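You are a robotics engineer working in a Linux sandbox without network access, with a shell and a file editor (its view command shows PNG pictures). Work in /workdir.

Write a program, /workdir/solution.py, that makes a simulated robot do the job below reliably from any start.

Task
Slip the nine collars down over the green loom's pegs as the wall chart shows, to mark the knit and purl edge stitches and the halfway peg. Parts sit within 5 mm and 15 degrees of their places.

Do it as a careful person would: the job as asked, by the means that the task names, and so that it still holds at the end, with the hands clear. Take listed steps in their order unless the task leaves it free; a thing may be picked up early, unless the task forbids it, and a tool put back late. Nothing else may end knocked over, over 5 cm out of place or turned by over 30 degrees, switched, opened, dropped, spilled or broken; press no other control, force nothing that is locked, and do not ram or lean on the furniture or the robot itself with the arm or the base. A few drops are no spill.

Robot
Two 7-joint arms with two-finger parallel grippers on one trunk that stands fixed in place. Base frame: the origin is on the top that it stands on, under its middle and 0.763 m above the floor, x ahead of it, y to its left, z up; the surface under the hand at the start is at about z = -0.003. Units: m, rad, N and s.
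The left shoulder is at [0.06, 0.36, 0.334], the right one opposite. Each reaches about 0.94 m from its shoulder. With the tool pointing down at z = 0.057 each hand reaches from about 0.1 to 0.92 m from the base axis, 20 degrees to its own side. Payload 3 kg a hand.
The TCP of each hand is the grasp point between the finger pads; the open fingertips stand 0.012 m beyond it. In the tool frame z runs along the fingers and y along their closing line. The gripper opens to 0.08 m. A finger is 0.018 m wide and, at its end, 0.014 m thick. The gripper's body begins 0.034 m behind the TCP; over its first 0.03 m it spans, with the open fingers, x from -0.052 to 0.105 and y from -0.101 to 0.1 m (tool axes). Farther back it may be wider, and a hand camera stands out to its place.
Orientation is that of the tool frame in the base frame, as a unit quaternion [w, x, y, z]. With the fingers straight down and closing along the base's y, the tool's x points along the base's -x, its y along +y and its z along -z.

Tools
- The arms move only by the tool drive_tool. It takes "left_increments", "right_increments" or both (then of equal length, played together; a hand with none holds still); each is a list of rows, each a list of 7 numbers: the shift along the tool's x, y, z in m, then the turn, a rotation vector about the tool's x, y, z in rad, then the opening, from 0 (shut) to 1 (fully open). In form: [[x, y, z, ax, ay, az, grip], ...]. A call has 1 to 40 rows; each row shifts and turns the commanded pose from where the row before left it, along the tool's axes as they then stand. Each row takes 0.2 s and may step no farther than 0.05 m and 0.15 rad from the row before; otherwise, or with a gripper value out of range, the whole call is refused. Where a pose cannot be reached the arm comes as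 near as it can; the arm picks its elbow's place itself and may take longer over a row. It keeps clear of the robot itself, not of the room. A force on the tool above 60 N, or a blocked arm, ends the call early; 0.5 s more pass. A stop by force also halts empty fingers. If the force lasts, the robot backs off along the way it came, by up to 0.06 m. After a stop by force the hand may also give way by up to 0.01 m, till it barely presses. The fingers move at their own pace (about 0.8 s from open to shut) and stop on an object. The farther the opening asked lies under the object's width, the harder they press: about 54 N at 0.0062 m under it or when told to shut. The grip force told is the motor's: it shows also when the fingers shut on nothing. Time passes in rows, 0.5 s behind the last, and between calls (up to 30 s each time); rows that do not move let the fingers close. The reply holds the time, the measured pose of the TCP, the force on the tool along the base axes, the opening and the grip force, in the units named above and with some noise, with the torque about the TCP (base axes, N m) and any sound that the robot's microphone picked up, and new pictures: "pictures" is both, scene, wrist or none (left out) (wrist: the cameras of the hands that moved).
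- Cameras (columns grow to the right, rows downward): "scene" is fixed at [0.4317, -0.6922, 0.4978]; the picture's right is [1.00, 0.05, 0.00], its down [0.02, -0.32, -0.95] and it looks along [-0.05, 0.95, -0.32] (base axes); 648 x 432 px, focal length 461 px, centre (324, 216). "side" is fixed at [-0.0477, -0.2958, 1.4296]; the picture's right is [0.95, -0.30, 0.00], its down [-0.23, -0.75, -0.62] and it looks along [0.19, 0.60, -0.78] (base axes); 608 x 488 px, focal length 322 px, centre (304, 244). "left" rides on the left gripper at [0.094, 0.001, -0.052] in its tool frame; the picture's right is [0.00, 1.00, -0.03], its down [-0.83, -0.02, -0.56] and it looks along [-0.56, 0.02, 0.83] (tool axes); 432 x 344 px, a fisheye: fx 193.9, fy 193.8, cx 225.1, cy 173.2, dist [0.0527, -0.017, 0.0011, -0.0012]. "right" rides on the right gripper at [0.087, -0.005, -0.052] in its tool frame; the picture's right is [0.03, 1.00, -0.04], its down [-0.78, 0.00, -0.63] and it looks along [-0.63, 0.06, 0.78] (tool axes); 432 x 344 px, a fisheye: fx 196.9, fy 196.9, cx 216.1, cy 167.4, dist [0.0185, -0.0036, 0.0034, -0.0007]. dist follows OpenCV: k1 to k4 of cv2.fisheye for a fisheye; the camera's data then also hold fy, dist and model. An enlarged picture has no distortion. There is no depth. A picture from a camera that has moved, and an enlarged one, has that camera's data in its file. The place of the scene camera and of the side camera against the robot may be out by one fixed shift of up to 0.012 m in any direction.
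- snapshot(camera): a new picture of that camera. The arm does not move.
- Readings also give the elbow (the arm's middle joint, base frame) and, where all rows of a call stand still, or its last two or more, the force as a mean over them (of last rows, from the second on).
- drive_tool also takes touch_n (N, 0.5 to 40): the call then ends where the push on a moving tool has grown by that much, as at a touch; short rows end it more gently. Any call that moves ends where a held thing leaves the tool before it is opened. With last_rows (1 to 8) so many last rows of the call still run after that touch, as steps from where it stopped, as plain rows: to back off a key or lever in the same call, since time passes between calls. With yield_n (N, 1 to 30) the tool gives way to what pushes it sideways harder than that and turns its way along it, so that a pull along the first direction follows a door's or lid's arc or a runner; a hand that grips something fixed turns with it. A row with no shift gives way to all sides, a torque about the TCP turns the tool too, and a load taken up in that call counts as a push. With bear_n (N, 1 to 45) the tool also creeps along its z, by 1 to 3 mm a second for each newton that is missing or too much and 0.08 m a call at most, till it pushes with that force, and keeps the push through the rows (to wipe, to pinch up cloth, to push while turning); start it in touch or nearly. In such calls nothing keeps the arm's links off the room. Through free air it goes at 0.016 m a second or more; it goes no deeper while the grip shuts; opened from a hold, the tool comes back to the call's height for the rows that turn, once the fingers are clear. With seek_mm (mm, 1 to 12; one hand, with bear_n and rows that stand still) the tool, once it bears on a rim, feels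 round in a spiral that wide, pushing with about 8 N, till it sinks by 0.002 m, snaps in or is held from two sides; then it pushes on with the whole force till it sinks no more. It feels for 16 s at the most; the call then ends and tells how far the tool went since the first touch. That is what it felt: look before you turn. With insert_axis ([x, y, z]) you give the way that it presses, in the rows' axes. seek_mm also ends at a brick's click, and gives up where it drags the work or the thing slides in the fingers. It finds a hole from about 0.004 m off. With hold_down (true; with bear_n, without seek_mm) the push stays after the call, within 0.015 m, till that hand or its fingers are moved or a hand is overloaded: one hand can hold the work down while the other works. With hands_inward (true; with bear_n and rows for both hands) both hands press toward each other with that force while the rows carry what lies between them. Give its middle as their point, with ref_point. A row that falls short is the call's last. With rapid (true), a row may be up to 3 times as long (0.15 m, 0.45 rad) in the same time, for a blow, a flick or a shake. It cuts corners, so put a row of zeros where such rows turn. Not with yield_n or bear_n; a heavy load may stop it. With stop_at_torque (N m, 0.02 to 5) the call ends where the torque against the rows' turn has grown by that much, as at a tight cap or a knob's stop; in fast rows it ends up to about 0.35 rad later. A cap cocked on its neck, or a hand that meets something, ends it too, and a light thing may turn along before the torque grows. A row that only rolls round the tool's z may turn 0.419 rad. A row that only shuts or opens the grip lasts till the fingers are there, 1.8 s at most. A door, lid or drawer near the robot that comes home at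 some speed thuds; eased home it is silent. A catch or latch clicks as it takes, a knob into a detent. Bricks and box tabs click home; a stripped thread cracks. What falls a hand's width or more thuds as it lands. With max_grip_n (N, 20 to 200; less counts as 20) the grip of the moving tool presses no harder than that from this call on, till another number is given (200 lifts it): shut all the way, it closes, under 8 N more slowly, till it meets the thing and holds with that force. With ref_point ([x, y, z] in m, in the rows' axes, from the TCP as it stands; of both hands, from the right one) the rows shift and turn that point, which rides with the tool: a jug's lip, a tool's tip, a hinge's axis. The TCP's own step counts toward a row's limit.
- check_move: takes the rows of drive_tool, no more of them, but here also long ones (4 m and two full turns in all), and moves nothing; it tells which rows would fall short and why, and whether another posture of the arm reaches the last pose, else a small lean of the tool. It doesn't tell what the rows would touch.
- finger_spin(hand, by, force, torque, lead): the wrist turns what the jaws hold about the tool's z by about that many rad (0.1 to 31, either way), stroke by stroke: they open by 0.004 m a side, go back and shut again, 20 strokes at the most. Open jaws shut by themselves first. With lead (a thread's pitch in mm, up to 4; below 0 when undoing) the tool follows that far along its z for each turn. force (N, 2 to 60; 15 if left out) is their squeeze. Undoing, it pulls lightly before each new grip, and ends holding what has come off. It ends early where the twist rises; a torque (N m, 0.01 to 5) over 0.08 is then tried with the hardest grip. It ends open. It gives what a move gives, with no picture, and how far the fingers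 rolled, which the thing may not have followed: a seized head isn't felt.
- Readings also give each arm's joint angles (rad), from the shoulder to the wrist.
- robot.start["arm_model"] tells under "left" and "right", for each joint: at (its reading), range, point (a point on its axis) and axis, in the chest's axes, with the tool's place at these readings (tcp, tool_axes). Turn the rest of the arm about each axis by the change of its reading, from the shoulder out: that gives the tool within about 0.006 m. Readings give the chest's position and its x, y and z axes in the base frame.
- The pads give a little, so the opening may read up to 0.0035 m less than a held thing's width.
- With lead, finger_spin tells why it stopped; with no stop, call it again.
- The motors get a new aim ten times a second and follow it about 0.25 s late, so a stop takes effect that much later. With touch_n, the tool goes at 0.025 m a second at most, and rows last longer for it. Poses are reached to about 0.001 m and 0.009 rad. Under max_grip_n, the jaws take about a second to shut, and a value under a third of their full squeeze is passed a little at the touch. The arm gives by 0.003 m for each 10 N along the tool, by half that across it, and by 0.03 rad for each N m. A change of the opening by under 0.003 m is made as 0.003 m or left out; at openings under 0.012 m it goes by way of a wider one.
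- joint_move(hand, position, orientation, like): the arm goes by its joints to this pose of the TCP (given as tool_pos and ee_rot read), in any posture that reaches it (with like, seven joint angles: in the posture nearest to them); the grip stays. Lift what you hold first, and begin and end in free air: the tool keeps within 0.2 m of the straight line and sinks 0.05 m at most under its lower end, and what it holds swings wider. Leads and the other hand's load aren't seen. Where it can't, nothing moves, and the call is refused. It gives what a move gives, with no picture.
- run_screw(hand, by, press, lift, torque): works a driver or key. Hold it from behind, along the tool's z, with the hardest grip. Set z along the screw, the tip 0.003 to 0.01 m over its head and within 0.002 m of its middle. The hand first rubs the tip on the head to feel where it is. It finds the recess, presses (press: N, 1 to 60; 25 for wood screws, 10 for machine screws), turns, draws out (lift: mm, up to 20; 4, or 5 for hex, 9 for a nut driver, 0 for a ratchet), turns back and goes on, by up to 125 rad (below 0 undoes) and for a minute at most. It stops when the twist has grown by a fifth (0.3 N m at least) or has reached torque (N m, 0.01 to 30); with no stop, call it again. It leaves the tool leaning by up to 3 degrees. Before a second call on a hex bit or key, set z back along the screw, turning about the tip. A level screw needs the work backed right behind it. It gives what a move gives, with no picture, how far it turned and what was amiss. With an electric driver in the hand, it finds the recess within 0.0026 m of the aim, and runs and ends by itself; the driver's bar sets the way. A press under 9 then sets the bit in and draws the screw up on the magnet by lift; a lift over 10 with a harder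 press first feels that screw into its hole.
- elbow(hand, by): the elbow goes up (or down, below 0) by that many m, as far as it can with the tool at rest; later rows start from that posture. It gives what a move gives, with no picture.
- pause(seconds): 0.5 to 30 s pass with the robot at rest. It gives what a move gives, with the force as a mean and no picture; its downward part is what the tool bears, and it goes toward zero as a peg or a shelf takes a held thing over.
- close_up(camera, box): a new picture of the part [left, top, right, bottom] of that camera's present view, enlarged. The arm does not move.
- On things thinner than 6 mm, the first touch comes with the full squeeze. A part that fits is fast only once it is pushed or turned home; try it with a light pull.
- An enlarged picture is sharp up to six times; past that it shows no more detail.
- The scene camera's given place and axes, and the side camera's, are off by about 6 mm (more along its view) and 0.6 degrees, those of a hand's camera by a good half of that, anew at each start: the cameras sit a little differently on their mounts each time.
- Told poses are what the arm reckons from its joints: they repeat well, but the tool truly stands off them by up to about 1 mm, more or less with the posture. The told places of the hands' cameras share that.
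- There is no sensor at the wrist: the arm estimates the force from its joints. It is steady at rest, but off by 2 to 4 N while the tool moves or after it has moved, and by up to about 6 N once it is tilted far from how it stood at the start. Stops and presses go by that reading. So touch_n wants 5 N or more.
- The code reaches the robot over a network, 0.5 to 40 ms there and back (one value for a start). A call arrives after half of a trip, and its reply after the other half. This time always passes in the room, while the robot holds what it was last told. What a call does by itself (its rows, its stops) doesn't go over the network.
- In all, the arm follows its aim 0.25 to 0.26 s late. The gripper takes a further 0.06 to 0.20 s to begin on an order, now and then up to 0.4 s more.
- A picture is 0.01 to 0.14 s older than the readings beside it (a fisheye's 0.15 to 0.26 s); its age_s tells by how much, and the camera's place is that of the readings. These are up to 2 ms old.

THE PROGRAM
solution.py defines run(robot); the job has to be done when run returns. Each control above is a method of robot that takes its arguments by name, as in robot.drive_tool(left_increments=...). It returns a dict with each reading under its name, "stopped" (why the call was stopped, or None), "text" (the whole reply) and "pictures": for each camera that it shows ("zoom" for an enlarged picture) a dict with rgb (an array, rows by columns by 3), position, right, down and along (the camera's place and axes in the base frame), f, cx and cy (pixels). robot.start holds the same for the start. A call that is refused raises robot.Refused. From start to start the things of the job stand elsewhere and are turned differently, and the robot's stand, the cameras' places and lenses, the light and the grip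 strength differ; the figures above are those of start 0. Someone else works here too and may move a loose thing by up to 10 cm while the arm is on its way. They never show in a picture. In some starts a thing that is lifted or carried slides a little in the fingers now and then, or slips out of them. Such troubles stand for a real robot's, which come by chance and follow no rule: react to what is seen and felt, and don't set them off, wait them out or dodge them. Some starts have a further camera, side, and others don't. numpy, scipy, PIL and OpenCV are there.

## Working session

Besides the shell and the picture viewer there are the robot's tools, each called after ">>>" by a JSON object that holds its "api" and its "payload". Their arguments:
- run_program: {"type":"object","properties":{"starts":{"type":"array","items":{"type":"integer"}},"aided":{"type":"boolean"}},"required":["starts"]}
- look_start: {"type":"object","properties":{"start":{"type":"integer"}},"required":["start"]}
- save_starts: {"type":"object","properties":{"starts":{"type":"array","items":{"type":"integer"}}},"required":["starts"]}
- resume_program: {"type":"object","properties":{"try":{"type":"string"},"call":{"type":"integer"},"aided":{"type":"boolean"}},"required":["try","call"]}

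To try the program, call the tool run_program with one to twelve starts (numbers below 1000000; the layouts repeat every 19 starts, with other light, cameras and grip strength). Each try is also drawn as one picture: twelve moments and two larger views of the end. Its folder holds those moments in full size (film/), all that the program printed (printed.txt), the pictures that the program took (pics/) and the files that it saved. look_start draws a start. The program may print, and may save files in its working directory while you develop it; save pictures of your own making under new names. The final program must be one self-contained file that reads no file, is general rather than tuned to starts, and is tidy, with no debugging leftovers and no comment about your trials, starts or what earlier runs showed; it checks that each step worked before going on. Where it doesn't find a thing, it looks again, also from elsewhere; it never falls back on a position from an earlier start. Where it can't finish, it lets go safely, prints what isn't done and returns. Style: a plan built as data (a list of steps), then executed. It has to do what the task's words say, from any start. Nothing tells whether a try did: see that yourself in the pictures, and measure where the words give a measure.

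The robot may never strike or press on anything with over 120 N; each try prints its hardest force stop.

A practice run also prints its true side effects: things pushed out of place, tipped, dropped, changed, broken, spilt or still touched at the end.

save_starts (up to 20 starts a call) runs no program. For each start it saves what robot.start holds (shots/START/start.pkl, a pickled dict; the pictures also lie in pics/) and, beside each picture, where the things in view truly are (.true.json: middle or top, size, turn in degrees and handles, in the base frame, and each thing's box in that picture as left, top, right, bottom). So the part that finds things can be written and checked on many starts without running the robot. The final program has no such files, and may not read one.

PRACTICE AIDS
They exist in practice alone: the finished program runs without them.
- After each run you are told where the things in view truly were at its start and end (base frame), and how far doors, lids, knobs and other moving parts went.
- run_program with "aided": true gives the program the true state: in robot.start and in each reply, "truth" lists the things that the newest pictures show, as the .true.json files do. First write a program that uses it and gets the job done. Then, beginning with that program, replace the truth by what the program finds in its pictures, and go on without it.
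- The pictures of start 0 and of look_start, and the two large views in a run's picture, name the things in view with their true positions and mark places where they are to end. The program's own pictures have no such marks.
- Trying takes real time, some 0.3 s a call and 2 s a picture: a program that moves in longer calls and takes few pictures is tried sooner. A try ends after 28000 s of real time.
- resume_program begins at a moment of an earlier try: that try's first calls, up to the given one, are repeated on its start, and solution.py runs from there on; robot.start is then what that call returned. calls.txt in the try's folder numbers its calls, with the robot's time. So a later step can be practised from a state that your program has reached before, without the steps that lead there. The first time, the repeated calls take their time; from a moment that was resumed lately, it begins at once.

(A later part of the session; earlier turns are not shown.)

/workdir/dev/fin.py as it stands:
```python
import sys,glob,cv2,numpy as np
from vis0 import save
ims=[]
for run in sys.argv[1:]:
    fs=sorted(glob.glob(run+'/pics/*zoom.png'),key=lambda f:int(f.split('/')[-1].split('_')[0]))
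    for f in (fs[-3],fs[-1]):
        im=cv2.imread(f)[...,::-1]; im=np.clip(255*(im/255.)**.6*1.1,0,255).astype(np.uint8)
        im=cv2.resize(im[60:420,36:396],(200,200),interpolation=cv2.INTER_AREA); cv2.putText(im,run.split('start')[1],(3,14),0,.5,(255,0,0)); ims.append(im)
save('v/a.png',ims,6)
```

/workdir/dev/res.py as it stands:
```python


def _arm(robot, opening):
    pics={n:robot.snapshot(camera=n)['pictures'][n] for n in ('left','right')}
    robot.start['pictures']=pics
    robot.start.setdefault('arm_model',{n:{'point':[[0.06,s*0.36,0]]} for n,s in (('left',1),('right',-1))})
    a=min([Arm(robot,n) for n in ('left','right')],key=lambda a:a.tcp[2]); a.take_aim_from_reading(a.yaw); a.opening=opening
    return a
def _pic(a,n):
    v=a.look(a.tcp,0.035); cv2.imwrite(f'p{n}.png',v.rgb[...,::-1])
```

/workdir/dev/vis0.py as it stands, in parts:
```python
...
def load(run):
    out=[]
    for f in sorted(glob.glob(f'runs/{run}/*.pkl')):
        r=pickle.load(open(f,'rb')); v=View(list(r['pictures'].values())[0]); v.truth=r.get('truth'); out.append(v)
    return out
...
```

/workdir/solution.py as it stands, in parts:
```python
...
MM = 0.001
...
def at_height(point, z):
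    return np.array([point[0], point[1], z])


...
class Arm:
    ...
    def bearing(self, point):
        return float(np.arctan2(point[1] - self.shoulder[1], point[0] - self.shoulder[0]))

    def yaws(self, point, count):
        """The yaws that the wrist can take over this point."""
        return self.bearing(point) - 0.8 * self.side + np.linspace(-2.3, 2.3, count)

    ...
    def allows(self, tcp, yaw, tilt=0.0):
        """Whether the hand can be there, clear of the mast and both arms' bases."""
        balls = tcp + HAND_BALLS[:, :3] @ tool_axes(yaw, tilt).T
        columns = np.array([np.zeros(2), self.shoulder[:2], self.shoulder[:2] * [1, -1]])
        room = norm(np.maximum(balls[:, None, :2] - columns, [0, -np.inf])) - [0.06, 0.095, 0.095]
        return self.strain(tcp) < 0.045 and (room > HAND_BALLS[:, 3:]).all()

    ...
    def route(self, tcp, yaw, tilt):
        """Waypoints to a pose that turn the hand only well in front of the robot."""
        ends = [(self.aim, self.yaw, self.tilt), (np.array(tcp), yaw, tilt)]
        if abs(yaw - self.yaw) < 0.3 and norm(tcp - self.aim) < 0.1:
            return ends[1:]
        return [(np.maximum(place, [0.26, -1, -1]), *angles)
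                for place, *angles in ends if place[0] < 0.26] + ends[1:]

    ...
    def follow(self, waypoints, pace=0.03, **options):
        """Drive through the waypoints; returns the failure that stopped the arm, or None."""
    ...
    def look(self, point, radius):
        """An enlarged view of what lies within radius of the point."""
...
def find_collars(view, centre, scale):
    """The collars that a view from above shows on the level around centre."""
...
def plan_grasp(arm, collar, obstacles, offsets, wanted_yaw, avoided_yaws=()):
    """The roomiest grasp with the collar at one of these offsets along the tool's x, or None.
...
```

>>> {"api": "run_program", "payload": {"starts": [150,151,152,153,154,155,156,157,158,159]}}

```text
start 150: the program ran to its end; ended at 410 s after 373 calls; force stops 0; side effects: none; picture: runs/068_start150/film.png
truly, at the start (base frame, m): serpentine knitting loom middle [0.345, 0.077, 0.01], turned -82.0 degrees; knit peg collar middle [0.248, -0.099, 0.009], turned -108.0 degrees; purl peg collar middle [0.186, -0.062, -0.004], turned -89.0 degrees; knit peg collar middle [0.189, -0.022, -0.004], turned 84.0 degrees; purl peg collar middle [0.246, 0.041, 0.009], turned -142.0 degrees; knit peg collar middle [0.234, -0.045, 0.009], turned -68.0 degrees; purl peg collar middle [0.178, 0.01, -0.004], turned -82.0 degrees; knit peg collar middle [0.261, -0.064, 0.009], turned 151.0 degrees; purl peg collar middle [0.218, 0.017, 0.009], turned 125.0 degrees; halfway peg collar middle [0.233, -0.076, 0.009], turned -120.0 degrees; bead jar lid middle [0.718, -0.166, 0.081], turned -99.0 degrees; pattern sheet middle [0.609, 0.288, -0.008], its own corners [[0.515, 0.375, -0.008], [0.56, 0.17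, -0.008], [0.704, 0.202, -0.008], [0.659, 0.407, -0.008]], 100% lying open; bead jar middle [0.718, -0.166, 0.038], turned -99.0 degrees; pencil middle [0.634, 0.169, -0.004], turned 8.0 degrees; notions dish middle [0.73, -0.048, 0.007], turned -82.0 degrees; hook pot middle [0.69, 0.057, 0.037], turned -98.0 degrees
truly, at the end (base frame, m): serpentine knitting loom middle [0.345, 0.077, 0.01], turned -82.0 degrees; knit peg collar middle [0.326, 0.017, 0.007], turned -66.0 degrees; purl peg collar middle [0.31, -0.058, 0.007], turned -55.0 degrees; knit peg collar middle [0.331, -0.021, 0.007], turned 169.0 degrees; purl peg collar middle [0.301, -0.021, 0.01], turned -125.0 degrees; knit peg collar middle [0.305, -0.04, 0.007], turned -114.0 degrees; purl peg collar middle [0.313, 0.027, 0.007], turned -112.0 degrees; knit peg collar middle [0.299, -0.003, 0.007], turned 151.0 degrees; purl peg collar middle [0.329, -0.002, 0.007], turned 80.0 degrees; halfway peg collar middle [0.392, 0.136, 0.007], turned -179.0 degrees; crochet hook middle [0.583, -0.004, -0.005], turned -77.0 degrees; pencil middle [0.634, 0.169, -0.004], turned 8.0 degrees; crochet hook middle [0.623, 0.004, -0.004], turned -67.0 degrees; hook pot middle [0.69, 0.057, 0.037], turned -98.0 degrees; pattern sheet middle [0.609, 0.288, -0.008], its own corners [[0.515, 0.375, -0.008], [0.56, 0.17, -0.008], [0.704, 0.202, -0.008], [0.659, 0.407, -0.008]], 100% lying open; collar stand middle [0.239, -0.039, 0.003], turned -73.0 degrees
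truly, parts that move: lamp key slides from 0 (shut) to 1 (open) mm: -0 at the start, -0 to -0 on the way, -0 at the end; spot key slides from 0 (shut) to 1 (open) mm: -0 at the start, -0 to -0 on the way, -0 at the end
All nine collars are down on their pegs.

start 151: the program ran to its end; ended at 411 s after 373 calls; force stops 1, the hardest at 60 N; side effects: none; picture: runs/068_start151/film.png
truly, at the start (base frame, m): serpentine knitting loom middle [0.351, 0.087, 0.015], turned -82.0 degrees; lamp key middle [0.468, -0.222, 0.012], slid to -0.0 (shut 0.0, open 0.001); spot key middle [0.454, -0.239, 0.012], slid to -0.0 (shut 0.0, open 0.001); lamp remote middle [0.471, -0.218, 0.005], turned -129.0 degrees; bead jar lid middle [0.733, -0.172, 0.088], turned -112.0 degrees; leftover yarn middle [0.669, -0.349, 0.019]; bead jar middle [0.733, -0.172, 0.046], turned -112.0 degrees; ring stitch marker middle [0.338, -0.248, 0.0], turned -46.0 degrees; crochet hook middle [0.635, -0.048, 0.003], turned -72.0 degrees; knitted swatch middle [0.355, -0.383, 0.004], its own corners [[0.238, -0.305, 0.004], [0.269, -0.489, 0.005], [0.464, -0.457, 0.004], [0.433, -0.273, 0.004]], 100% lying open; ring stitch marker middle [0.287, -0.256, 0.0], turned -23.0 degrees; pattern sheet middle [0.597, 0.294, -0.001], its own corners [[0.502, 0.38, -0.001], [0.548, 0.175, -0.001], [0.693, 0.208, -0.001], [0.647, 0.413, -0.001]], 100% lying open; crochet hook middle [0.579, 0.008, 0.002], turned -85.0 degrees; notions dish middle [0.742, -0.065, 0.015], turned -85.0 degrees; winder spindle middle [0.732, -0.49, 0.079], turned to 0.0 degrees (shut 0.0, open 360.0); hook pot middle [0.688, 0.095, 0.048], turned -55.0 degrees
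truly, at the end (base frame, m): serpentine knitting loom middle [0.352, 0.086, 0.015], turned -82.0 degrees; knit peg collar middle [0.316, -0.017, 0.013], turned 14.0 degrees; purl peg collar middle [0.337, 0.016, 0.013], turned -119.0 degrees; knit peg collar middle [0.338, 0.0, 0.013], turned 45.0 degrees; purl peg collar middle [0.312, 0.0, 0.015], turned 94.0 degrees; knit peg collar middle [0.335, 0.033, 0.013], turned -45.0 degrees; purl peg collar middle [0.322, 0.043, 0.013], turned 82.0 degrees; knit peg collar middle [0.31, 0.016, 0.013], turned 146.0 degrees; purl peg collar middle [0.319, -0.034, 0.013], turned -166.0 degrees; pencil middle [0.6, 0.148, 0.003], turned 19.0 degrees; crochet hook middle [0.579, 0.008, 0.002], turned -85.0 degrees; hook pot middle [0.688, 0.095, 0.048], turned -55.0 degrees; pattern sheet middle [0.597, 0.294, -0.001], its own corners [[0.502, 0.38, -0.001], [0.548, 0.175, -0.001], [0.693, 0.208, -0.001], [0.647, 0.413, -0.001]], 100% lying open; crochet hook middle [0.635, -0.048, 0.003], turned -72.0 degrees; collar stand middle [0.221, -0.05, 0.01], turned -85.0 degrees; lamp remote middle [0.471, -0.218, 0.005], turned -129.0 degrees
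truly, parts that move: lamp key slides from 0 (shut) to 1 (open) mm: -0 at the start, -0 to -0 on the way, -0 at the end; spot key slides from 0 (shut) to 1 (open) mm: -0 at the start, -0 to -0 on the way, -0 at the end; winder spindle turns from 0 (shut) to 360 (open) degrees: 0 at the start, 0 to 0 on the way, 0 at the end; yarn scale tare button slides from 0 (shut) to 2 (open) mm: -0 at the start, -0 to -0 on the way, -0 at the end
All nine collars are down on their pegs.

start 152: the program ran to its end; ended at 536 s after 448 calls; force stops 0; side effects: none; picture: runs/068_start152/film.png
truly, at the start (base frame, m): serpentine knitting loom middle [0.339, 0.183, 0.013], turned -81.0 degrees; knit peg collar middle [0.226, 0.078, 0.012], turned 89.0 degrees; knit peg collar middle [0.222, 0.029, 0.012], turned -7.0 degrees; bead jar lid middle [0.702, -0.048, 0.086], turned -54.0 degrees; bead jar middle [0.702, -0.048, 0.043], turned -54.0 degrees; pattern sheet middle [0.583, 0.387, -0.003], its own corners [[0.488, 0.473, -0.003], [0.535, 0.268, -0.003], [0.679, 0.301, -0.003], [0.632, 0.505, -0.003]], 100% lying open; notions dish middle [0.706, 0.051, 0.013], turned -81.0 degrees; crochet hook middle [0.563, 0.048, -0.001], turned -92.0 degrees; crochet hook middle [0.617, 0.095, 0.001], turned -86.0 degrees; hook pot middle [0.688, 0.175, 0.041], turned -93.0 degrees; lamp key middle [0.503, -0.142, 0.009], slid to -0.0 (shut 0.0, open 0.001); lamp remote middle [0.502, -0.137, 0.003], turned -83.0 degrees; spot key middle [0.506, -0.164, 0.009], slid to -0.0 (shut 0.0, open 0.001); pencil middle [0.636, 0.236, 0.001], turned 12.0 degrees; leftover yarn middle [0.674, -0.269, 0.016]
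truly, at the end (base frame, m): serpentine knitting loom middle [0.336, 0.182, 0.013], turned -81.0 degrees; knit peg collar middle [0.326, 0.095, 0.011], turned -169.0 degrees; purl peg collar middle [0.298, 0.094, 0.013], turned 42.0 degrees; knit peg collar middle [0.302, 0.077, 0.011], turned -4.0 degrees; purl peg collar middle [0.306, 0.061, 0.011], turned 158.0 degrees; knit peg collar middle [0.296, 0.11, 0.011], turned 93.0 degrees; purl peg collar middle [0.308, 0.137, 0.011], turned 7.0 degrees; knit peg collar middle [0.32, 0.127, 0.011], turned -9.0 degrees; purl peg collar middle [0.323, 0.111, 0.011], turned 100.0 degrees; halfway peg collar middle [0.379, 0.236, 0.011], turned -114.0 degrees; crochet hook middle [0.563, 0.048, -0.001], turned -92.0 degrees; crochet hook middle [0.617, 0.095, 0.001], turned -86.0 degrees; pencil middle [0.636, 0.236, 0.001], turned 12.0 degrees; hook pot middle [0.688, 0.175, 0.041], turned -93.0 degrees; collar stand middle [0.21, 0.03, 0.007], turned -79.0 degrees; lamp remote middle [0.502, -0.137, 0.003], turned -83.0 degrees
truly, parts that move: lamp key slides from 0 (shut) to 1 (open) mm: -0 at the start, -0 to -0 on the way, -0 at the end; spot key slides from 0 (shut) to 1 (open) mm: -0 at the start, -0 to -0 on the way, -0 at the end; reset key slides from 0 (shut) to 1 (open) mm: -0 at the start, -0 to -0 on the way, -0 at the end; count key slides from 0 (shut) to 1 (open) mm: -0 at the start, -0 to -0 on the way, -0 at the end
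Setback (halfway collar on peg 69): the collar slipped in the fingers
All nine collars are down on their pegs.

start 153: the program ran to its end; ended at 531 s after 490 calls; force stops 0; side effects: none; picture: runs/068_start153/film.png
truly, at the start (base frame, m): serpentine knitting loom middle [0.416, 0.113, 0.012], turned -93.0 degrees; knit peg collar middle [0.255, 0.007, 0.011], turned 19.0 degrees; purl peg collar middle [0.285, -0.005, 0.011], turned 156.0 degrees; purl peg collar middle [0.277, -0.04, 0.011], turned -93.0 degrees; knit peg collar middle [0.269, -0.061, 0.011], turned -24.0 degrees; halfway peg collar middle [0.269, 0.054, 0.011], turned -154.0 degrees; spot key middle [0.546, -0.231, 0.008], slid to -0.0 (shut 0.0, open 0.001); bead jar lid middle [0.735, -0.178, 0.084], turned -100.0 degrees; lamp remote middle [0.56, -0.208, 0.001], turned -122.0 degrees; leftover yarn middle [0.63, -0.354, 0.013]; pattern sheet middle [0.672, 0.271, -0.005], its own corners [[0.589, 0.369, -0.005], [0.608, 0.16, -0.005], [0.755, 0.173, -0.005], [0.737, 0.382, -0.005]], 100% lying open; bead jar middle [0.735, -0.178, 0.042], turned -100.0 degrees; pencil middle [0.703, 0.117, -0.001], turned -17.0 degrees; ring stitch marker middle [0.333, -0.246, -0.004], turned -15.0 degrees; crochet hook middle [0.584, 0.027, -0.002], turned -88.0 degrees; crochet hook middle [0.638, 0.034, -0.001], turned -71.0 degrees
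truly, at the end (base frame, m): serpentine knitting loom middle [0.415, 0.114, 0.012], turned -93.0 degrees; knit peg collar middle [0.387, 0.062, 0.01], turned 63.0 degrees; purl peg collar middle [0.358, -0.002, 0.01], turned 138.0 degrees; knit peg collar middle [0.358, 0.016, 0.01], turned -84.0 degrees; purl peg collar middle [0.386, 0.045, 0.01], turned 104.0 degrees; knit peg collar middle [0.358, 0.05, 0.01], turned -133.0 degrees; purl peg collar middle [0.377, 0.075, 0.01], turned -41.0 degrees; knit peg collar middle [0.384, 0.028, 0.01], turned -107.0 degrees; purl peg collar middle [0.358, 0.033, 0.012], turned -178.0 degrees; halfway peg collar middle [0.469, 0.159, 0.01], turned 127.0 degrees; crochet hook middle [0.584, 0.027, -0.002], turned -88.0 degrees; crochet hook middle [0.638, 0.034, -0.001], turned -71.0 degrees; collar stand middle [0.263, -0.017, 0.006], turned -83.0 degrees; pencil middle [0.703, 0.117, -0.001], turned -17.0 degrees; pattern sheet middle [0.672, 0.271, -0.005], its own corners [[0.589, 0.369, -0.005], [0.608, 0.16, -0.005], [0.755, 0.173, -0.005], [0.737, 0.382, -0.005]], 100% lying open; hook pot middle [0.736, 0.038, 0.04], turned -96.0 degrees
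truly, parts that move: spot key slides from 0 (shut) to 1 (open) mm: -0 at the start, -0 to -0 on the way, -0 at the end
Setback (knit collar on peg 136): the right collar does not show on pegs [136]
All nine collars are down on their pegs.

start 154: the program ran to its end; ended at 382 s after 366 calls; force stops 0; side effects: none; picture: runs/068_start154/film.png
truly, at the start (base frame, m): serpentine knitting loom middle [0.354, 0.109, 0.015], turned -84.0 degrees; knit peg collar middle [0.25, -0.011, 0.014], turned 67.0 degrees; knit peg collar middle [0.254, -0.069, 0.014], turned -102.0 degrees; halfway peg collar middle [0.254, -0.044, 0.014], turned 111.0 degrees; spot key middle [0.511, -0.204, 0.01], slid to -0.0 (shut 0.0, open 0.001); lamp remote middle [0.516, -0.178, 0.003], turned -103.0 degrees; leftover yarn middle [0.657, -0.312, 0.016]; knitted swatch middle [0.355, -0.356, 0.002], its own corners [[0.241, -0.273, 0.002], [0.264, -0.458, 0.003], [0.46, -0.435, 0.002], [0.437, -0.25, 0.002]], 100% lying open; ring stitch marker middle [0.32, -0.226, -0.002], turned -46.0 degrees; bead jar lid middle [0.77, -0.143, 0.086], turned -54.0 degrees; ring stitch marker middle [0.291, -0.224, -0.002], turned -113.0 degrees; pattern sheet middle [0.627, 0.309, -0.003], its own corners [[0.535, 0.4, -0.003], [0.572, 0.193, -0.003], [0.718, 0.219, -0.003], [0.681, 0.426, -0.003]], 100% lying open; bead jar middle [0.77, -0.143, 0.044], turned -54.0 degrees; pencil middle [0.652, 0.144, 0.001], turned 15.0 degrees; winder spindle middle [0.726, -0.48, 0.077], turned to 0.0 degrees (shut 0.0, open 360.0); hook pot middle [0.696, 0.08, 0.041], turned -86.0 degrees
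truly, at the end (base frame, m): serpentine knitting loom middle [0.354, 0.109, 0.015], turned -84.0 degrees; knit peg collar middle [0.334, 0.051, 0.012], turned -34.0 degrees; purl peg collar middle [0.315, -0.021, 0.013], turned 34.0 degrees; knit peg collar middle [0.308, 0.033, 0.012], turned 71.0 degrees; purl peg collar middle [0.309, 0.015, 0.015], turned 130.0 degrees; knit peg collar middle [0.312, -0.003, 0.013], turned 55.0 degrees; purl peg collar middle [0.336, 0.032, 0.013], turned 135.0 degrees; knit peg collar middle [0.337, 0.014, 0.013], turned -92.0 degrees; purl peg collar middle [0.321, 0.062, 0.012], turned -128.0 degrees; crochet hook middle [0.589, 0.018, 0.0], turned -79.0 degrees; crochet hook middle [0.625, 0.009, 0.001], turned -88.0 degrees; pencil middle [0.652, 0.144, 0.001], turned 15.0 degrees; hook pot middle [0.696, 0.08, 0.041], turned -86.0 degrees; collar stand middle [0.236, -0.03, 0.009], turned -83.0 degrees; pattern sheet middle [0.627, 0.309, -0.003], its own corners [[0.535, 0.4, -0.003], [0.572, 0.193, -0.003], [0.718, 0.219, -0.003], [0.681, 0.426, -0.003]], 100% lying open; lamp remote middle [0.516, -0.178, 0.003], turned -103.0 degrees
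truly, parts that move: spot key slides from 0 (shut) to 1 (open) mm: -0 at the start, -0 to -0 on the way, -0 at the end; winder spindle turns from 0 (shut) to 360 (open) degrees: 0 at the start, 0 to 0 on the way, 0 at the end; lamp key slides from 0 (shut) to 1 (open) mm: -0 at the start, -0 to -0 on the way, -0 at the end
All nine collars are down on their pegs.

start 155: the program ran to its end; ended at 1497 s after 1191 calls; force stops 0; side effects: none; picture: runs/068_start155/film.png
truly, at the start (base frame, m): serpentine knitting loom middle [0.376, 0.052, 0.014], turned -87.0 degrees; purl peg collar middle [0.248, -0.06, 0.012], turned -29.0 degrees; knit peg collar middle [0.257, -0.092, 0.012], turned -23.0 degrees; bead jar lid middle [0.716, -0.247, 0.086], turned -111.0 degrees; bead jar middle [0.716, -0.247, 0.044], turned -111.0 degrees; lamp key middle [0.499, -0.239, 0.01], slid to -0.0 (shut 0.0, open 0.001); leftover yarn middle [0.645, -0.415, 0.016]; spot key middle [0.482, -0.253, 0.01], slid to -0.0 (shut 0.0, open 0.001); lamp remote middle [0.502, -0.235, 0.003], turned -141.0 degrees; pencil middle [0.642, 0.059, 0.001], turned -6.0 degrees; pattern sheet middle [0.644, 0.221, -0.003], its own corners [[0.559, 0.317, -0.003], [0.582, 0.108, -0.003], [0.729, 0.124, -0.003], [0.706, 0.333, -0.003]], 100% lying open; crochet hook middle [0.637, -0.116, 0.001], turned -83.0 degrees; hook pot middle [0.697, -0.017, 0.043], turned -90.0 degrees; notions dish middle [0.747, -0.139, 0.013], turned -87.0 degrees; winder spindle middle [0.689, -0.573, 0.077], turned to 0.0 degrees (shut 0.0, open 360.0); crochet hook middle [0.574, -0.049, 0.0], turned -107.0 degrees
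truly, at the end (base frame, m): serpentine knitting loom middle [0.376, 0.051, 0.014], turned -87.0 degrees; knit peg collar middle [0.356, -0.034, 0.011], turned -152.0 degrees; purl peg collar middle [0.329, -0.031, 0.013], turned -41.0 degrees; knit peg collar middle [0.329, -0.015, 0.011], turned -96.0 degrees; purl peg collar middle [0.343, 0.01, 0.011], turned 165.0 degrees; knit peg collar middle [0.331, -0.048, 0.011], turned -79.0 degrees; purl peg collar middle [0.356, -0.018, 0.011], turned -40.0 degrees; purl peg collar middle [0.334, -0.065, 0.011], turned 56.0 degrees; pencil middle [0.642, 0.059, 0.001], turned -6.0 degrees; crochet hook middle [0.574, -0.049, 0.0], turned -107.0 degrees; pattern sheet middle [0.644, 0.221, -0.003], its own corners [[0.559, 0.317, -0.003], [0.582, 0.108, -0.003], [0.729, 0.124, -0.003], [0.706, 0.333, -0.003]], 100% lying open; hook pot middle [0.697, -0.017, 0.043], turned -90.0 degrees; collar stand middle [0.232, -0.075, 0.008], turned -92.0 degrees; crochet hook middle [0.637, -0.116, 0.001], turned -83.0 degrees; loom hook middle [0.275, 0.395, 0.002], turned 18.0 degrees; lamp key middle [0.499, -0.239, 0.01], slid to -0.0 (shut 0.0, open 0.001)
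truly, parts that move: lamp key slides from 0 (shut) to 1 (open) mm: -0 at the start, -0 to -0 on the way, -0 at the end; spot key slides from 0 (shut) to 1 (open) mm: -0 at the start, -0 to -0 on the way, -0 at the end; winder spindle turns from 0 (shut) to 360 (open) degrees: 0 at the start, 0 to 0 on the way, 0 at the end; yarn scale tare button slides from 0 (shut) to 2 (open) mm: -0 at the start, -0 to -0 on the way, -0 at the end; count key slides from 0 (shut) to 1 (open) mm: -0 at the start, -0 to -0 on the way, -0 at the end
Setback (knit collar on peg 1): the fingers do not feel the collar
Setback (knit collar on peg 136): the arm fell short
Setback (knit collar on peg 136): the arm fell short
Setback (knit collar on peg 136): the arm fell short
Setback (knit collar on peg 136): the arm fell short
Setback (knit collar on peg 136): the arm fell short
Setback (knit collar on peg 136): the arm fell short
Setback (knit collar on peg 136): the arm fell short
Setback (knit collar on peg 136): the arm fell short
Setback (knit collar on peg 136): the arm fell short
Setback (knit collar on peg 136): the arm fell short
Setback (knit collar on peg 136): the arm fell short
Setback (knit collar on peg 136): the arm fell short
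Setback (knit collar on peg 136): the arm fell short
Setback (knit collar on peg 136): the arm fell short
Setback (knit collar on peg 136): the arm fell short
Setback (knit collar on peg 136): the arm fell short
Setback (knit collar on peg 136): the arm fell short
Setback (knit collar on peg 136): the arm fell short
Not done: knit collar on peg 136

start 156: the program ran to its end; ended at 452 s after 406 calls; force stops 0; side effects: none; picture: runs/068_start156/film.png
truly, at the start (base frame, m): serpentine knitting loom middle [0.313, 0.097, 0.013], turned -88.0 degrees; knit peg collar middle [0.204, -0.01, 0.011], turned 161.0 degrees; purl peg collar middle [0.198, 0.038, 0.011], turned -100.0 degrees; knit peg collar middle [0.22, -0.054, 0.011], turned -34.0 degrees; halfway peg collar middle [0.211, -0.087, 0.011], turned 136.0 degrees; bead jar lid middle [0.673, -0.17, 0.084], turned -92.0 degrees; bead jar middle [0.673, -0.17, 0.041], turned -92.0 degrees; lamp key middle [0.511, -0.208, 0.007], slid to -0.0 (shut 0.0, open 0.001); lamp remote middle [0.514, -0.204, 0.001], turned -137.0 degrees; spot key middle [0.495, -0.223, 0.007], slid to -0.0 (shut 0.0, open 0.001); notions dish middle [0.682, -0.068, 0.011], turned -88.0 degrees; crochet hook middle [0.596, -0.053, -0.001], turned -78.0 degrees; leftover yarn middle [0.576, -0.348, 0.013]; pattern sheet middle [0.599, 0.279, -0.005], its own corners [[0.514, 0.375, -0.005], [0.537, 0.166, -0.005], [0.684, 0.182, -0.005], [0.661, 0.391, -0.005]], 100% lying open; hook pot middle [0.678, 0.042, 0.042], turned -88.0 degrees; crochet hook middle [0.541, -0.01, -0.002], turned -83.0 degrees
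truly, at the end (base frame, m): serpentine knitting loom middle [0.313, 0.098, 0.013], turned -88.0 degrees; knit peg collar middle [0.29, 0.004, 0.01], turned 158.0 degrees; purl peg collar middle [0.289, 0.022, 0.01], turned 3.0 degrees; knit peg collar middle [0.262, -0.011, 0.01], turned 168.0 degrees; purl peg collar middle [0.26, 0.007, 0.012], turned -91.0 degrees; knit peg collar middle [0.289, 0.041, 0.01], turned -92.0 degrees; purl peg collar middle [0.264, -0.03, 0.01], turned 121.0 degrees; knit peg collar middle [0.26, 0.026, 0.01], turned -40.0 degrees; purl peg collar middle [0.276, 0.053, 0.01], turned -9.0 degrees; halfway peg collar middle [0.366, 0.151, 0.01], turned 74.0 degrees; crochet hook middle [0.541, -0.01, -0.002], turned -83.0 degrees; pencil middle [0.622, 0.132, -0.001], turned -1.0 degrees; hook pot middle [0.678, 0.042, 0.042], turned -88.0 degrees; crochet hook middle [0.596, -0.053, -0.001], turned -78.0 degrees; pattern sheet middle [0.599, 0.279, -0.005], its own corners [[0.514, 0.375, -0.005], [0.537, 0.166, -0.005], [0.684, 0.182, -0.005], [0.661, 0.391, -0.005]], 100% lying open; collar stand middle [0.189, -0.029, 0.006], turned -84.0 degrees
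truly, parts that move: lamp key slides from 0 (shut) to 1 (open) mm: -0 at the start, -0 to -0 on the way, -0 at the end; spot key slides from 0 (shut) to 1 (open) mm: -0 at the start, -0 to -0 on the way, -0 at the end
All nine collars are down on their pegs.

start 157: the program ran to its end; ended at 428 s after 380 calls; force stops 0; side effects: none; picture: runs/068_start157/film.png
truly, at the start (base frame, m): serpentine knitting loom middle [0.35, 0.056, 0.016], turned -89.0 degrees; knit peg collar middle [0.228, -0.074, 0.015], turned 58.0 degrees; purl peg collar middle [0.211, -0.049, 0.015], turned -34.0 degrees; knit peg collar middle [0.245, -0.057, 0.015], turned -64.0 degrees; purl peg collar middle [0.269, -0.109, 0.015], turned 21.0 degrees; purl peg collar middle [0.211, -0.016, 0.015], turned -32.0 degrees; knit peg collar middle [0.242, -0.014, 0.015], turned -34.0 degrees; purl peg collar middle [0.226, -0.142, 0.015], turned 115.0 degrees; halfway peg collar middle [0.26, -0.086, 0.015], turned 73.0 degrees; pattern sheet middle [0.63, 0.23, 0.0], its own corners [[0.547, 0.328, 0.0], [0.566, 0.119, 0.0], [0.714, 0.133, 0.0], [0.694, 0.342, 0.0]], 100% lying open; bead jar lid middle [0.673, -0.23, 0.089], turned -133.0 degrees; pencil middle [0.633, 0.071, 0.004], turned -2.0 degrees; lamp key middle [0.518, -0.22, 0.012], slid to -0.0 (shut 0.0, open 0.001); lamp remote middle [0.522, -0.216, 0.006], turned -148.0 degrees; bead jar middle [0.673, -0.23, 0.046], turned -133.0 degrees; leftover yarn middle [0.626, -0.4, 0.018]
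truly, at the end (base frame, m): serpentine knitting loom middle [0.348, 0.055, 0.016], turned -89.0 degrees; knit peg collar middle [0.325, 0.003, 0.014], turned 142.0 degrees; purl peg collar middle [0.298, -0.027, 0.016], turned -36.0 degrees; knit peg collar middle [0.3, -0.044, 0.014], turned -37.0 degrees; purl peg collar middle [0.326, -0.014, 0.014], turned -57.0 degrees; knit peg collar middle [0.299, -0.01, 0.014], turned -56.0 degrees; purl peg collar middle [0.302, -0.061, 0.014], turned 56.0 degrees; knit peg collar middle [0.326, -0.03, 0.014], turned -1.0 degrees; purl peg collar middle [0.315, 0.015, 0.014], turned 41.0 degrees; halfway peg collar middle [0.398, 0.103, 0.014], turned -62.0 degrees; pencil middle [0.633, 0.071, 0.004], turned -2.0 degrees; crochet hook middle [0.557, -0.053, 0.003], turned -87.0 degrees; pattern sheet middle [0.63, 0.23, 0.0], its own corners [[0.547, 0.328, 0.0], [0.566, 0.119, 0.0], [0.714, 0.133, 0.0], [0.694, 0.342, 0.0]], 100% lying open; crochet hook middle [0.604, -0.069, 0.004], turned -93.0 degrees; hook pot middle [0.715, -0.009, 0.046], turned -90.0 degrees; collar stand middle [0.234, -0.078, 0.01], turned -76.0 degrees
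truly, parts that move: lamp key slides from 0 (shut) to 1 (open) mm: -0 at the start, -0 to -0 on the way, -0 at the end
All nine collars are down on their pegs.

start 158: the program ran to its end; ended at 428 s after 374 calls; force stops 0; side effects: none; picture: runs/068_start158/film.png
truly, at the start (base frame, m): serpentine knitting loom middle [0.328, 0.224, 0.013], turned -86.0 degrees; knit peg collar middle [0.158, 0.095, 0.012], turned -155.0 degrees; purl peg collar middle [0.122, 0.122, 0.001], turned -5.0 degrees; purl peg collar middle [0.191, 0.143, 0.012], turned -95.0 degrees; knit peg collar middle [0.163, 0.066, 0.012], turned 40.0 degrees; knit peg collar middle [0.199, 0.045, 0.012], turned -75.0 degrees; purl peg collar middle [0.144, 0.164, 0.012], turned 84.0 degrees; halfway peg collar middle [0.19, 0.085, 0.012], turned -129.0 degrees; bead jar lid middle [0.655, -0.05, 0.086], turned -53.0 degrees; hook pot middle [0.66, 0.195, 0.046], turned -87.0 degrees; notions dish middle [0.665, 0.07, 0.014], turned -85.0 degrees; crochet hook middle [0.571, 0.092, 0.001], turned -90.0 degrees; bead jar middle [0.655, -0.05, 0.044], turned -53.0 degrees; crochet hook middle [0.5, 0.109, 0.0], turned -88.0 degrees; loom hook middle [0.188, 0.56, 0.003], turned 27.0 degrees; yarn needle middle [0.191, 0.605, -0.001], turned -12.0 degrees
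truly, at the end (base frame, m): serpentine knitting loom middle [0.329, 0.223, 0.013], turned -85.0 degrees; knit peg collar middle [0.287, 0.123, 0.011], turned -127.0 degrees; purl peg collar middle [0.291, 0.107, 0.011], turned 102.0 degrees; knit peg collar middle [0.312, 0.138, 0.011], turned -102.0 degrees; purl peg collar middle [0.299, 0.182, 0.011], turned 16.0 degrees; knit peg collar middle [0.285, 0.156, 0.011], turned 86.0 degrees; purl peg collar middle [0.285, 0.14, 0.013], turned -160.0 degrees; knit peg collar middle [0.31, 0.171, 0.011], turned -71.0 degrees; purl peg collar middle [0.31, 0.154, 0.011], turned 89.0 degrees; halfway peg collar middle [0.375, 0.272, 0.011], turned -151.0 degrees; crochet hook middle [0.5, 0.109, 0.0], turned -88.0 degrees; crochet hook middle [0.571, 0.092, 0.001], turned -90.0 degrees; lamp remote middle [0.501, -0.05, 0.003], turned -149.0 degrees; pencil middle [0.561, 0.27, 0.001], turned -9.0 degrees; hook pot middle [0.66, 0.195, 0.046], turned -87.0 degrees; bead jar lid middle [0.655, -0.05, 0.086], turned -53.0 degrees
truly, parts that move: lamp key slides from 0 (shut) to 1 (open) mm: -0 at the start, -0 to -0 on the way, -0 at the end; spot key slides from 0 (shut) to 1 (open) mm: -0 at the start, -0 to -0 on the way, -0 at the end
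All nine collars are down on their pegs.

start 159: the program ran to its end; ended at 411 s after 368 calls; force stops 0; side effects: none; picture: runs/068_start159/film.png
truly, at the start (base frame, m): serpentine knitting loom middle [0.352, 0.186, 0.013], turned -87.0 degrees; knit peg collar middle [0.227, 0.13, 0.012], turned -97.0 degrees; purl peg collar middle [0.26, 0.031, 0.012], turned 153.0 degrees; knit peg collar middle [0.242, 0.016, 0.012], turned -95.0 degrees; purl peg collar middle [0.181, 0.125, 0.001], turned 98.0 degrees; knit peg collar middle [0.228, 0.043, 0.012], turned -179.0 degrees; purl peg collar middle [0.182, 0.151, 0.001], turned 32.0 degrees; knit peg collar middle [0.265, 0.091, 0.012], turned 155.0 degrees; purl peg collar middle [0.227, 0.097, 0.012], turned -146.0 degrees; halfway peg collar middle [0.236, 0.071, 0.012], turned -100.0 degrees; crochet hook middle [0.583, 0.057, 0.0], turned -86.0 degrees; crochet hook middle [0.617, 0.074, 0.001], turned -91.0 degrees; bead jar lid middle [0.7, -0.075, 0.086], turned -95.0 degrees; lamp remote middle [0.489, -0.127, 0.003], turned -96.0 degrees; spot key middle [0.487, -0.154, 0.01], slid to -0.0 (shut 0.0, open 0.001); hook pot middle [0.712, 0.159, 0.046], turned -78.0 degrees
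truly, at the end (base frame, m): serpentine knitting loom middle [0.352, 0.186, 0.013], turned -87.0 degrees; knit peg collar middle [0.33, 0.133, 0.011], turned -137.0 degrees; purl peg collar middle [0.304, 0.102, 0.013], turned -148.0 degrees; knit peg collar middle [0.307, 0.085, 0.011], turned 8.0 degrees; purl peg collar middle [0.332, 0.116, 0.011], turned -168.0 degrees; knit peg collar middle [0.305, 0.119, 0.011], turned -131.0 degrees; purl peg collar middle [0.31, 0.068, 0.011], turned 26.0 degrees; knit peg collar middle [0.331, 0.1, 0.011], turned -81.0 degrees; purl peg collar middle [0.319, 0.144, 0.011], turned -139.0 degrees; halfway peg collar middle [0.399, 0.236, 0.011], turned -36.0 degrees; crochet hook middle [0.583, 0.057, 0.0], turned -86.0 degrees; crochet hook middle [0.617, 0.074, 0.001], turned -91.0 degrees; collar stand middle [0.24, 0.075, 0.008], turned -84.0 degrees; pencil middle [0.65, 0.247, 0.001], turned 0.0 degrees; hook pot middle [0.712, 0.159, 0.046], turned -78.0 degrees; lamp remote middle [0.489, -0.127, 0.003], turned -96.0 degrees
truly, parts that move: spot key slides from 0 (shut) to 1 (open) mm: -0 at the start, -0 to -0 on the way, -0 at the end; lamp key slides from 0 (shut) to 1 (open) mm: -0 at the start, -0 to -0 on the way, -0 at the end; reset key slides from 0 (shut) to 1 (open) mm: -0 at the start, -0 to -0 on the way, -0 at the end; count key slides from 0 (shut) to 1 (open) mm: -0 at the start, -0 to -0 on the way, -0 at the end
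All nine collars are down on their pegs.
```

```bash
cd /workdir && python3 dev/fin.py runs/068* && cp v/a.png v/fin68.png && python3 - <<'E'
import glob,json,numpy as np
r='runs/068_start155'
calls={int(l.split()[0]):l.split()[1:] for l in open(r+'/calls.txt')}
fs=sorted(glob.glob(r+'/pics/*.json'),key=lambda f:int(f.split('/')[-1].split('_')[0]))
print(len(fs))
for f in fs[4:32]+fs[60:112]:
    j=json.load(open(f)); n=f.split('/')[-1][:-5]
    a=np.array(j['along']);p=np.array(j['position']); g=p-a*p[2]/a[2]
    print(n,p.round(3),g[:2].round(3),end=' | ')
E
```

```text
285
006_zoom [0.336 0.099 0.367] [0.354 0.105] | 007_zoom [0.336 0.099 0.367] [0.354 0.105] | 010_left [0.336 0.099 0.367] [0.354 0.105] | 015_zoom [0.35  0.134 0.132] [0.423 0.1  ] | 019_zoom [0.376 0.184 0.132] [0.45  0.149] | 023_zoom [0.33  0.026 0.131] [ 0.385 -0.033] | 027_zoom [ 0.288 -0.011  0.131] [ 0.343 -0.07 ] | 031_zoom [ 0.236 -0.001  0.207] [ 0.268 -0.045] | 036_zoom [ 0.232 -0.152  0.206] [ 0.248 -0.203] | 041_zoom [ 0.217 -0.118  0.116] [ 0.23  -0.188] | 044_zoom [ 0.162 -0.127  0.116] [ 0.175 -0.197] | 049_zoom [ 0.287 -0.015  0.132] [ 0.343 -0.074] | 052_zoom [0.33  0.022 0.132] [ 0.386 -0.037] | 121_left [ 0.305 -0.001  0.417] [0.327 0.005] | 125_zoom [0.363 0.1   0.13 ] [0.442 0.113] | 129_zoom [0.355 0.156 0.131] [0.435 0.169] | 133_zoom [0.3   0.007 0.13 ] [ 0.379 -0.01 ] | 136_zoom [ 0.287 -0.048  0.13 ] [ 0.365 -0.065] | 141_zoom [ 0.236 -0.002  0.206] [ 0.287 -0.02 ] | 145_zoom [ 0.233 -0.152  0.205] [ 0.28  -0.175] | 150_zoom [ 0.161 -0.032  0.128] [ 0.231 -0.066] | 153_zoom [0.187 0.017 0.128] [ 0.257 -0.017] | 158_zoom [ 0.285 -0.038  0.131] [ 0.358 -0.07 ] | 161_zoom [0.309 0.013 0.131] [ 0.383 -0.02 ] | 172_zoom [0.209 0.061 0.104] [ 0.217 -0.003] | 176_zoom [0.283 0.062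 0.104] [0.316 0.008] | 183_zoom [0.282 0.063 0.086] [0.311 0.018] | 188_zoom [0.301 0.005 0.132] [ 0.38  -0.012] | 343_zoom [ 0.288 -0.048  0.131] [ 0.367 -0.065] | 347_zoom [ 0.18  -0.073  0.127] [ 0.247 -0.113] | 350_zoom [ 0.15  -0.12   0.127] [ 0.217 -0.16 ] | 361_zoom [ 0.18  -0.037  0.104] [ 0.202 -0.097] | 364_zoom [0.314 0.063 0.104] [0.345 0.007] | 370_zoom [0.314 0.063 0.085] [0.34  0.016] | 376_zoom [0.31  0.014 0.132] [ 0.384 -0.019] | 379_zoom [ 0.286 -0.037  0.132] [ 0.36 -0.07] | 383_zoom [ 0.236 -0.002  0.205] [ 0.285 -0.02 ] | 387_zoom [ 0.234 -0.152  0.206] [ 0.281 -0.176] | 391_zoom [ 0.344 -0.036  0.206] [ 0.395 -0.055] | 396_zoom [0.413 0.136 0.206] [0.465 0.147] | 400_zoom [ 0.387 -0.004  0.206] [ 0.44  -0.008] | 404_zoom [0.11  0.    0.206] [ 0.142 -0.042] | 408_zoom [ 0.084 -0.148  0.205] [ 0.136 -0.157] | 421_zoom [ 0.179 -0.202  0.118] [ 0.14 -0.14] | 424_zoom [ 0.131 -0.23   0.117] [ 0.092 -0.169] | 428_left [0.376 0.171 0.415] [0.396 0.175] | 433_zoom [0.419 0.194 0.131] [0.446 0.117] | 436_zoom [0.366 0.178 0.131] [0.393 0.102] | 440_zoom [0.374 0.02  0.13 ] [ 0.372 -0.061] | 443_zoom [0.319 0.024 0.131] [ 0.316 -0.058] | 447_zoom [ 0.234 -0.     0.206] [ 0.237 -0.053] | 451_zoom [ 0.232 -0.15   0.206] [ 0.237 -0.203] | 455_zoom [ 0.142 -0.198  0.206] [ 0.193 -0.211] | 461_zoom [ 0.158 -0.192  0.117] [ 0.108 -0.139] | 464_zoom [ 0.116 -0.229  0.118] [ 0.066 -0.176] | 469_left [0.334 0.1   0.367] [0.352 0.103] | 473_zoom [0.381 0.088 0.131] [0.448 0.131] | 476_zoom [0.352 0.136 0.131] [0.419 0.179] | 480_zoom [ 0.29 -0.01  0.13] [0.369 0.005] | 483_zoom [ 0.298 -0.065  0.131] [ 0.377 -0.05 ] | 487_zoom [ 0.238 -0.001  0.206] [0.291 0.002] | 491_zoom [ 0.235 -0.15   0.205] [ 0.287 -0.154] | 495_zoom [ 0.14  -0.198  0.206] [ 0.191 -0.212] | 500_zoom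 [ 0.104 -0.229  0.118] [ 0.176 -0.226] | 503_zoom [ 0.103 -0.173  0.118] [ 0.175 -0.169] | 507_left [ 0.305 -0.001  0.417] [0.325 0.006] | 511_zoom [0.384 0.188 0.13 ] [0.38  0.108] | 514_zoom [0.441 0.182 0.13 ] [0.435 0.102] | 518_zoom [0.391 0.001 0.13 ] [ 0.356 -0.073] | 521_zoom [0.34  0.025 0.131] [ 0.306 -0.048] | 526_zoom [ 0.233 -0.002  0.207] [ 0.204 -0.047] | 531_zoom [ 0.229 -0.148  0.206] [ 0.176 -0.141] | 535_zoom [ 0.14  -0.198  0.206] [ 0.191 -0.211] | 541_zoom [ 0.158 -0.193  0.118] [ 0.108 -0.141] | 544_zoom [ 0.116 -0.23   0.118] [ 0.066 -0.177] | 548_left [0.374 0.169 0.419] [0.397 0.177] | 552_zoom [0.377 0.183 0.131] [0.45 0.15] | 555_zoom [0.353 0.135 0.131] [0.426 0.1  ] | 559_zoom [0.331 0.026 0.131] [ 0.387 -0.032] | 562_zoom [ 0.29  -0.011  0.131] [ 0.346 -0.069] | 
```

View /workdir/runs/068_start155/film.png

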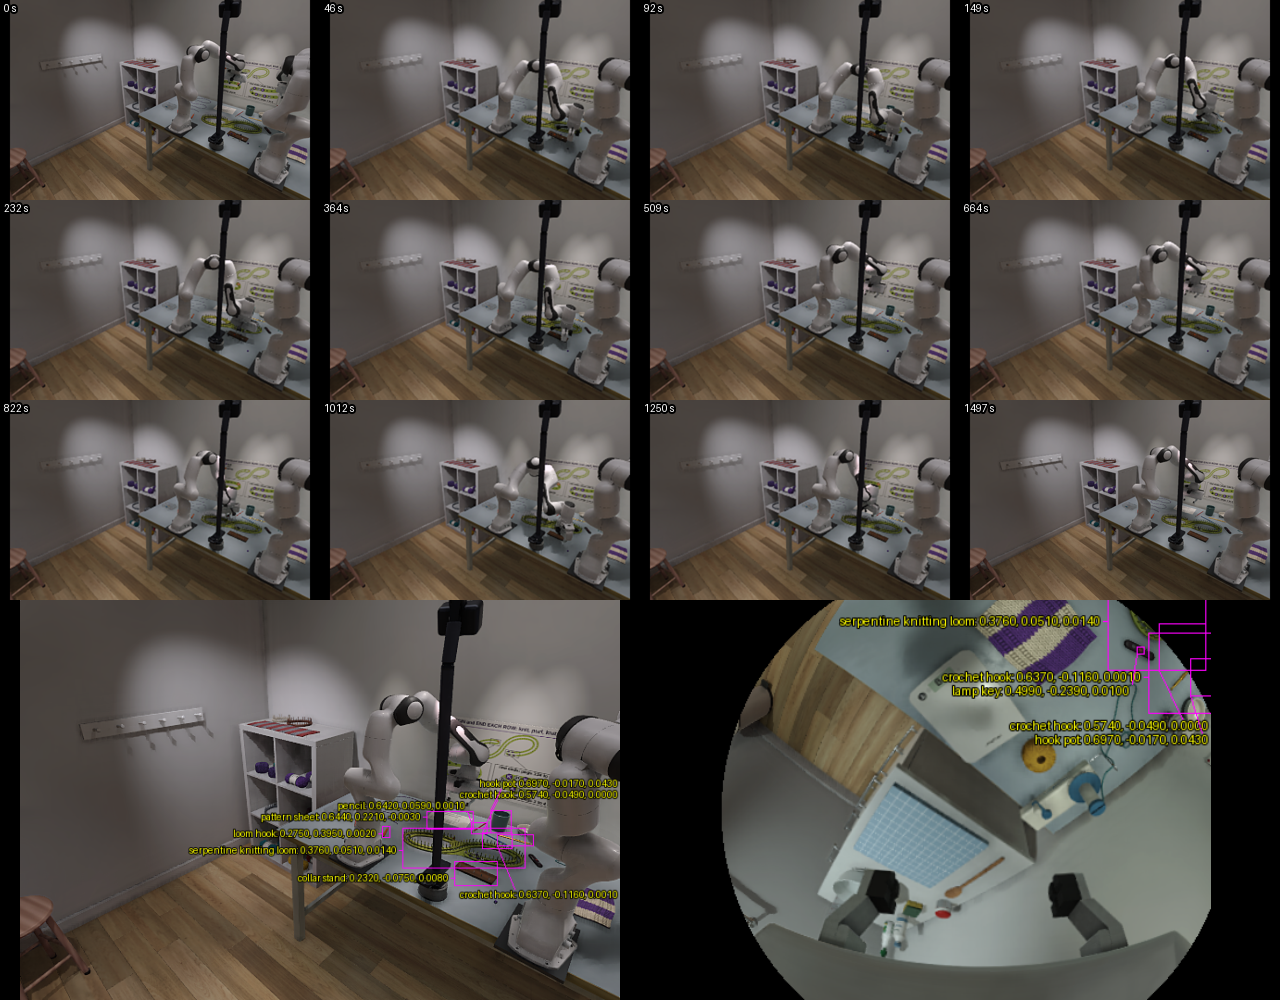

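View /workdir/v/fin68.png

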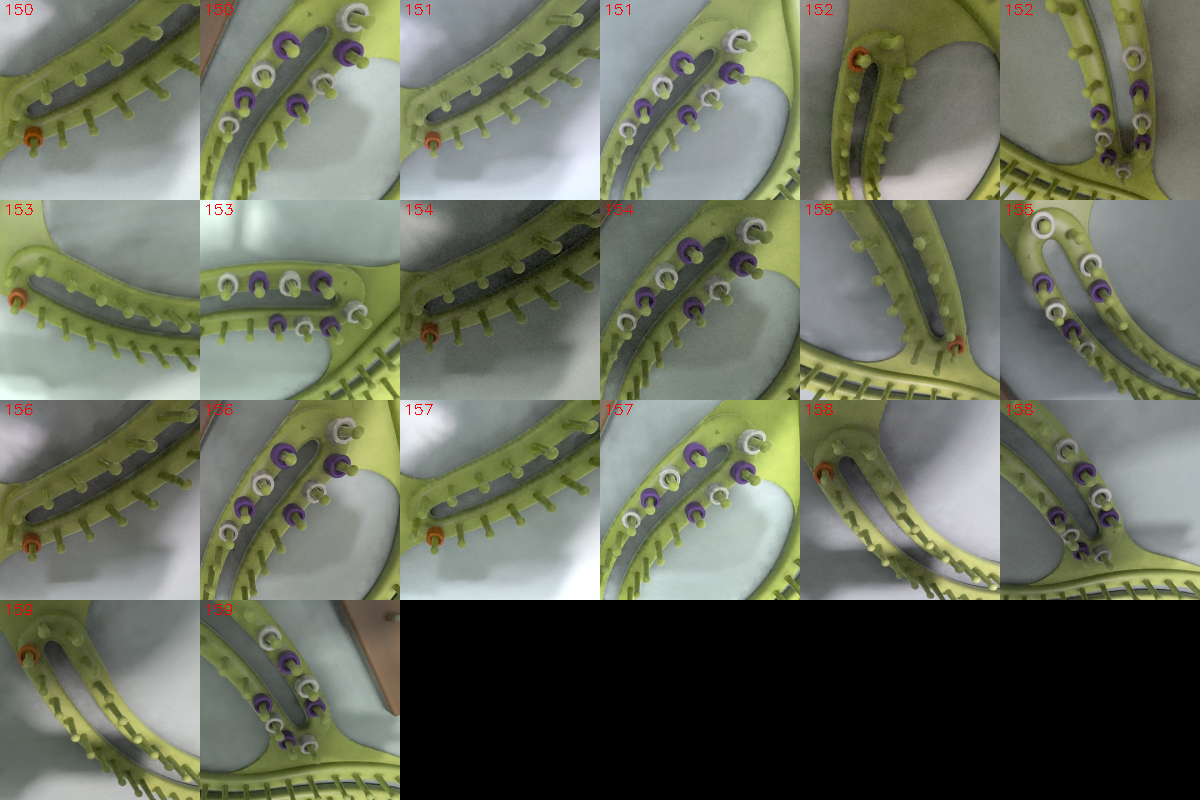

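```bash
cd /workdir && sed -n '405,430p' runs/068_start155/calls.txt | tr '\n' ';'; python3 - <<'E'
import cv2,numpy as np
r='runs/068_start155/pics/'
ims=[cv2.resize(cv2.imread(r+n+'_zoom.png'),(330,330)) for n in ('044','408','421','424')]
cv2.imwrite('v/b.png',np.hstack(ims))
E
cat src/p*.py dev/res.py > solution.py; cat >> solution.py <<'E'
def run(robot):
    import re
    np.set_printoptions(precision=3,suppress=True)
    r=robot.pause(seconds=0.5); robot.start.update({k:v for k,v in r.items() if k!='pictures'})
    a=_arm(robot,0.08); print(a.name,a.tcp,a.yaw,r['left_joint angles'])
    v=a.look(np.array([.135,-.215,.002]),.05)
    cs=find_collars(v,np.array([.135,-.215,.002]),0.96); print(cs)
    c=max(cs,key=lambda c:c.match)
    offs=MM * np.array([0 if c.upright else -2.5, 0, -2.5, 2.5, -4.5, 4.5, -6.5, 6.5])
    g=plan_grasp(a,c,np.zeros((0,4)),offs,a.bearing(c.centre)); print(g)
    def chk(poses):
        rows,_=a.rows(a.route(*poses[0])+poses[1:],pace=.2,turn_pace=.6)
        return robot.check_move(**{a.key:rows})['text']
    print(chk([(at_height(g.tcp,.056),g.yaw,0.),(g.tcp,g.yaw,0.)]))
    for y in a.yaws(c.centre,16):
        t=chk([(at_height(g.tcp,.056),y,0.),(g.tcp,y,0.)])
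        print(round(y,2),a.allows(g.tcp,y),t[:130] if 'fall short' in t else 'ok')
    print(a.follow(a.route(at_height(g.tcp,.056),g.yaw,0.)),a.tcp,a.yaw,a.reading['left_joint angles'],a.reading['text'][-200:])
E
```

```text
405 472.6 s drive_tool;406 473.8 s pause;407 473.8 s close_up;408 476.8 s check_move;409 480.3 s drive_tool;410 481.4 s pause;411 481.4 s close_up;412 482.9 s check_move;413 491.5 s drive_tool;414 492.4 s drive_tool;415 493.5 s pause;416 493.5 s close_up;417 494.4 s drive_tool;418 495.6 s pause;419 495.6 s close_up;420 502.9 s drive_tool;421 508.0 s drive_tool;422 509.2 s pause;423 509.2 s snapshot;424 510.3 s check_move;425 512.4 s drive_tool;426 513.5 s pause;427 513.5 s close_up;428 514.5 s drive_tool;429 515.6 s pause;430 515.6 s close_up;
```

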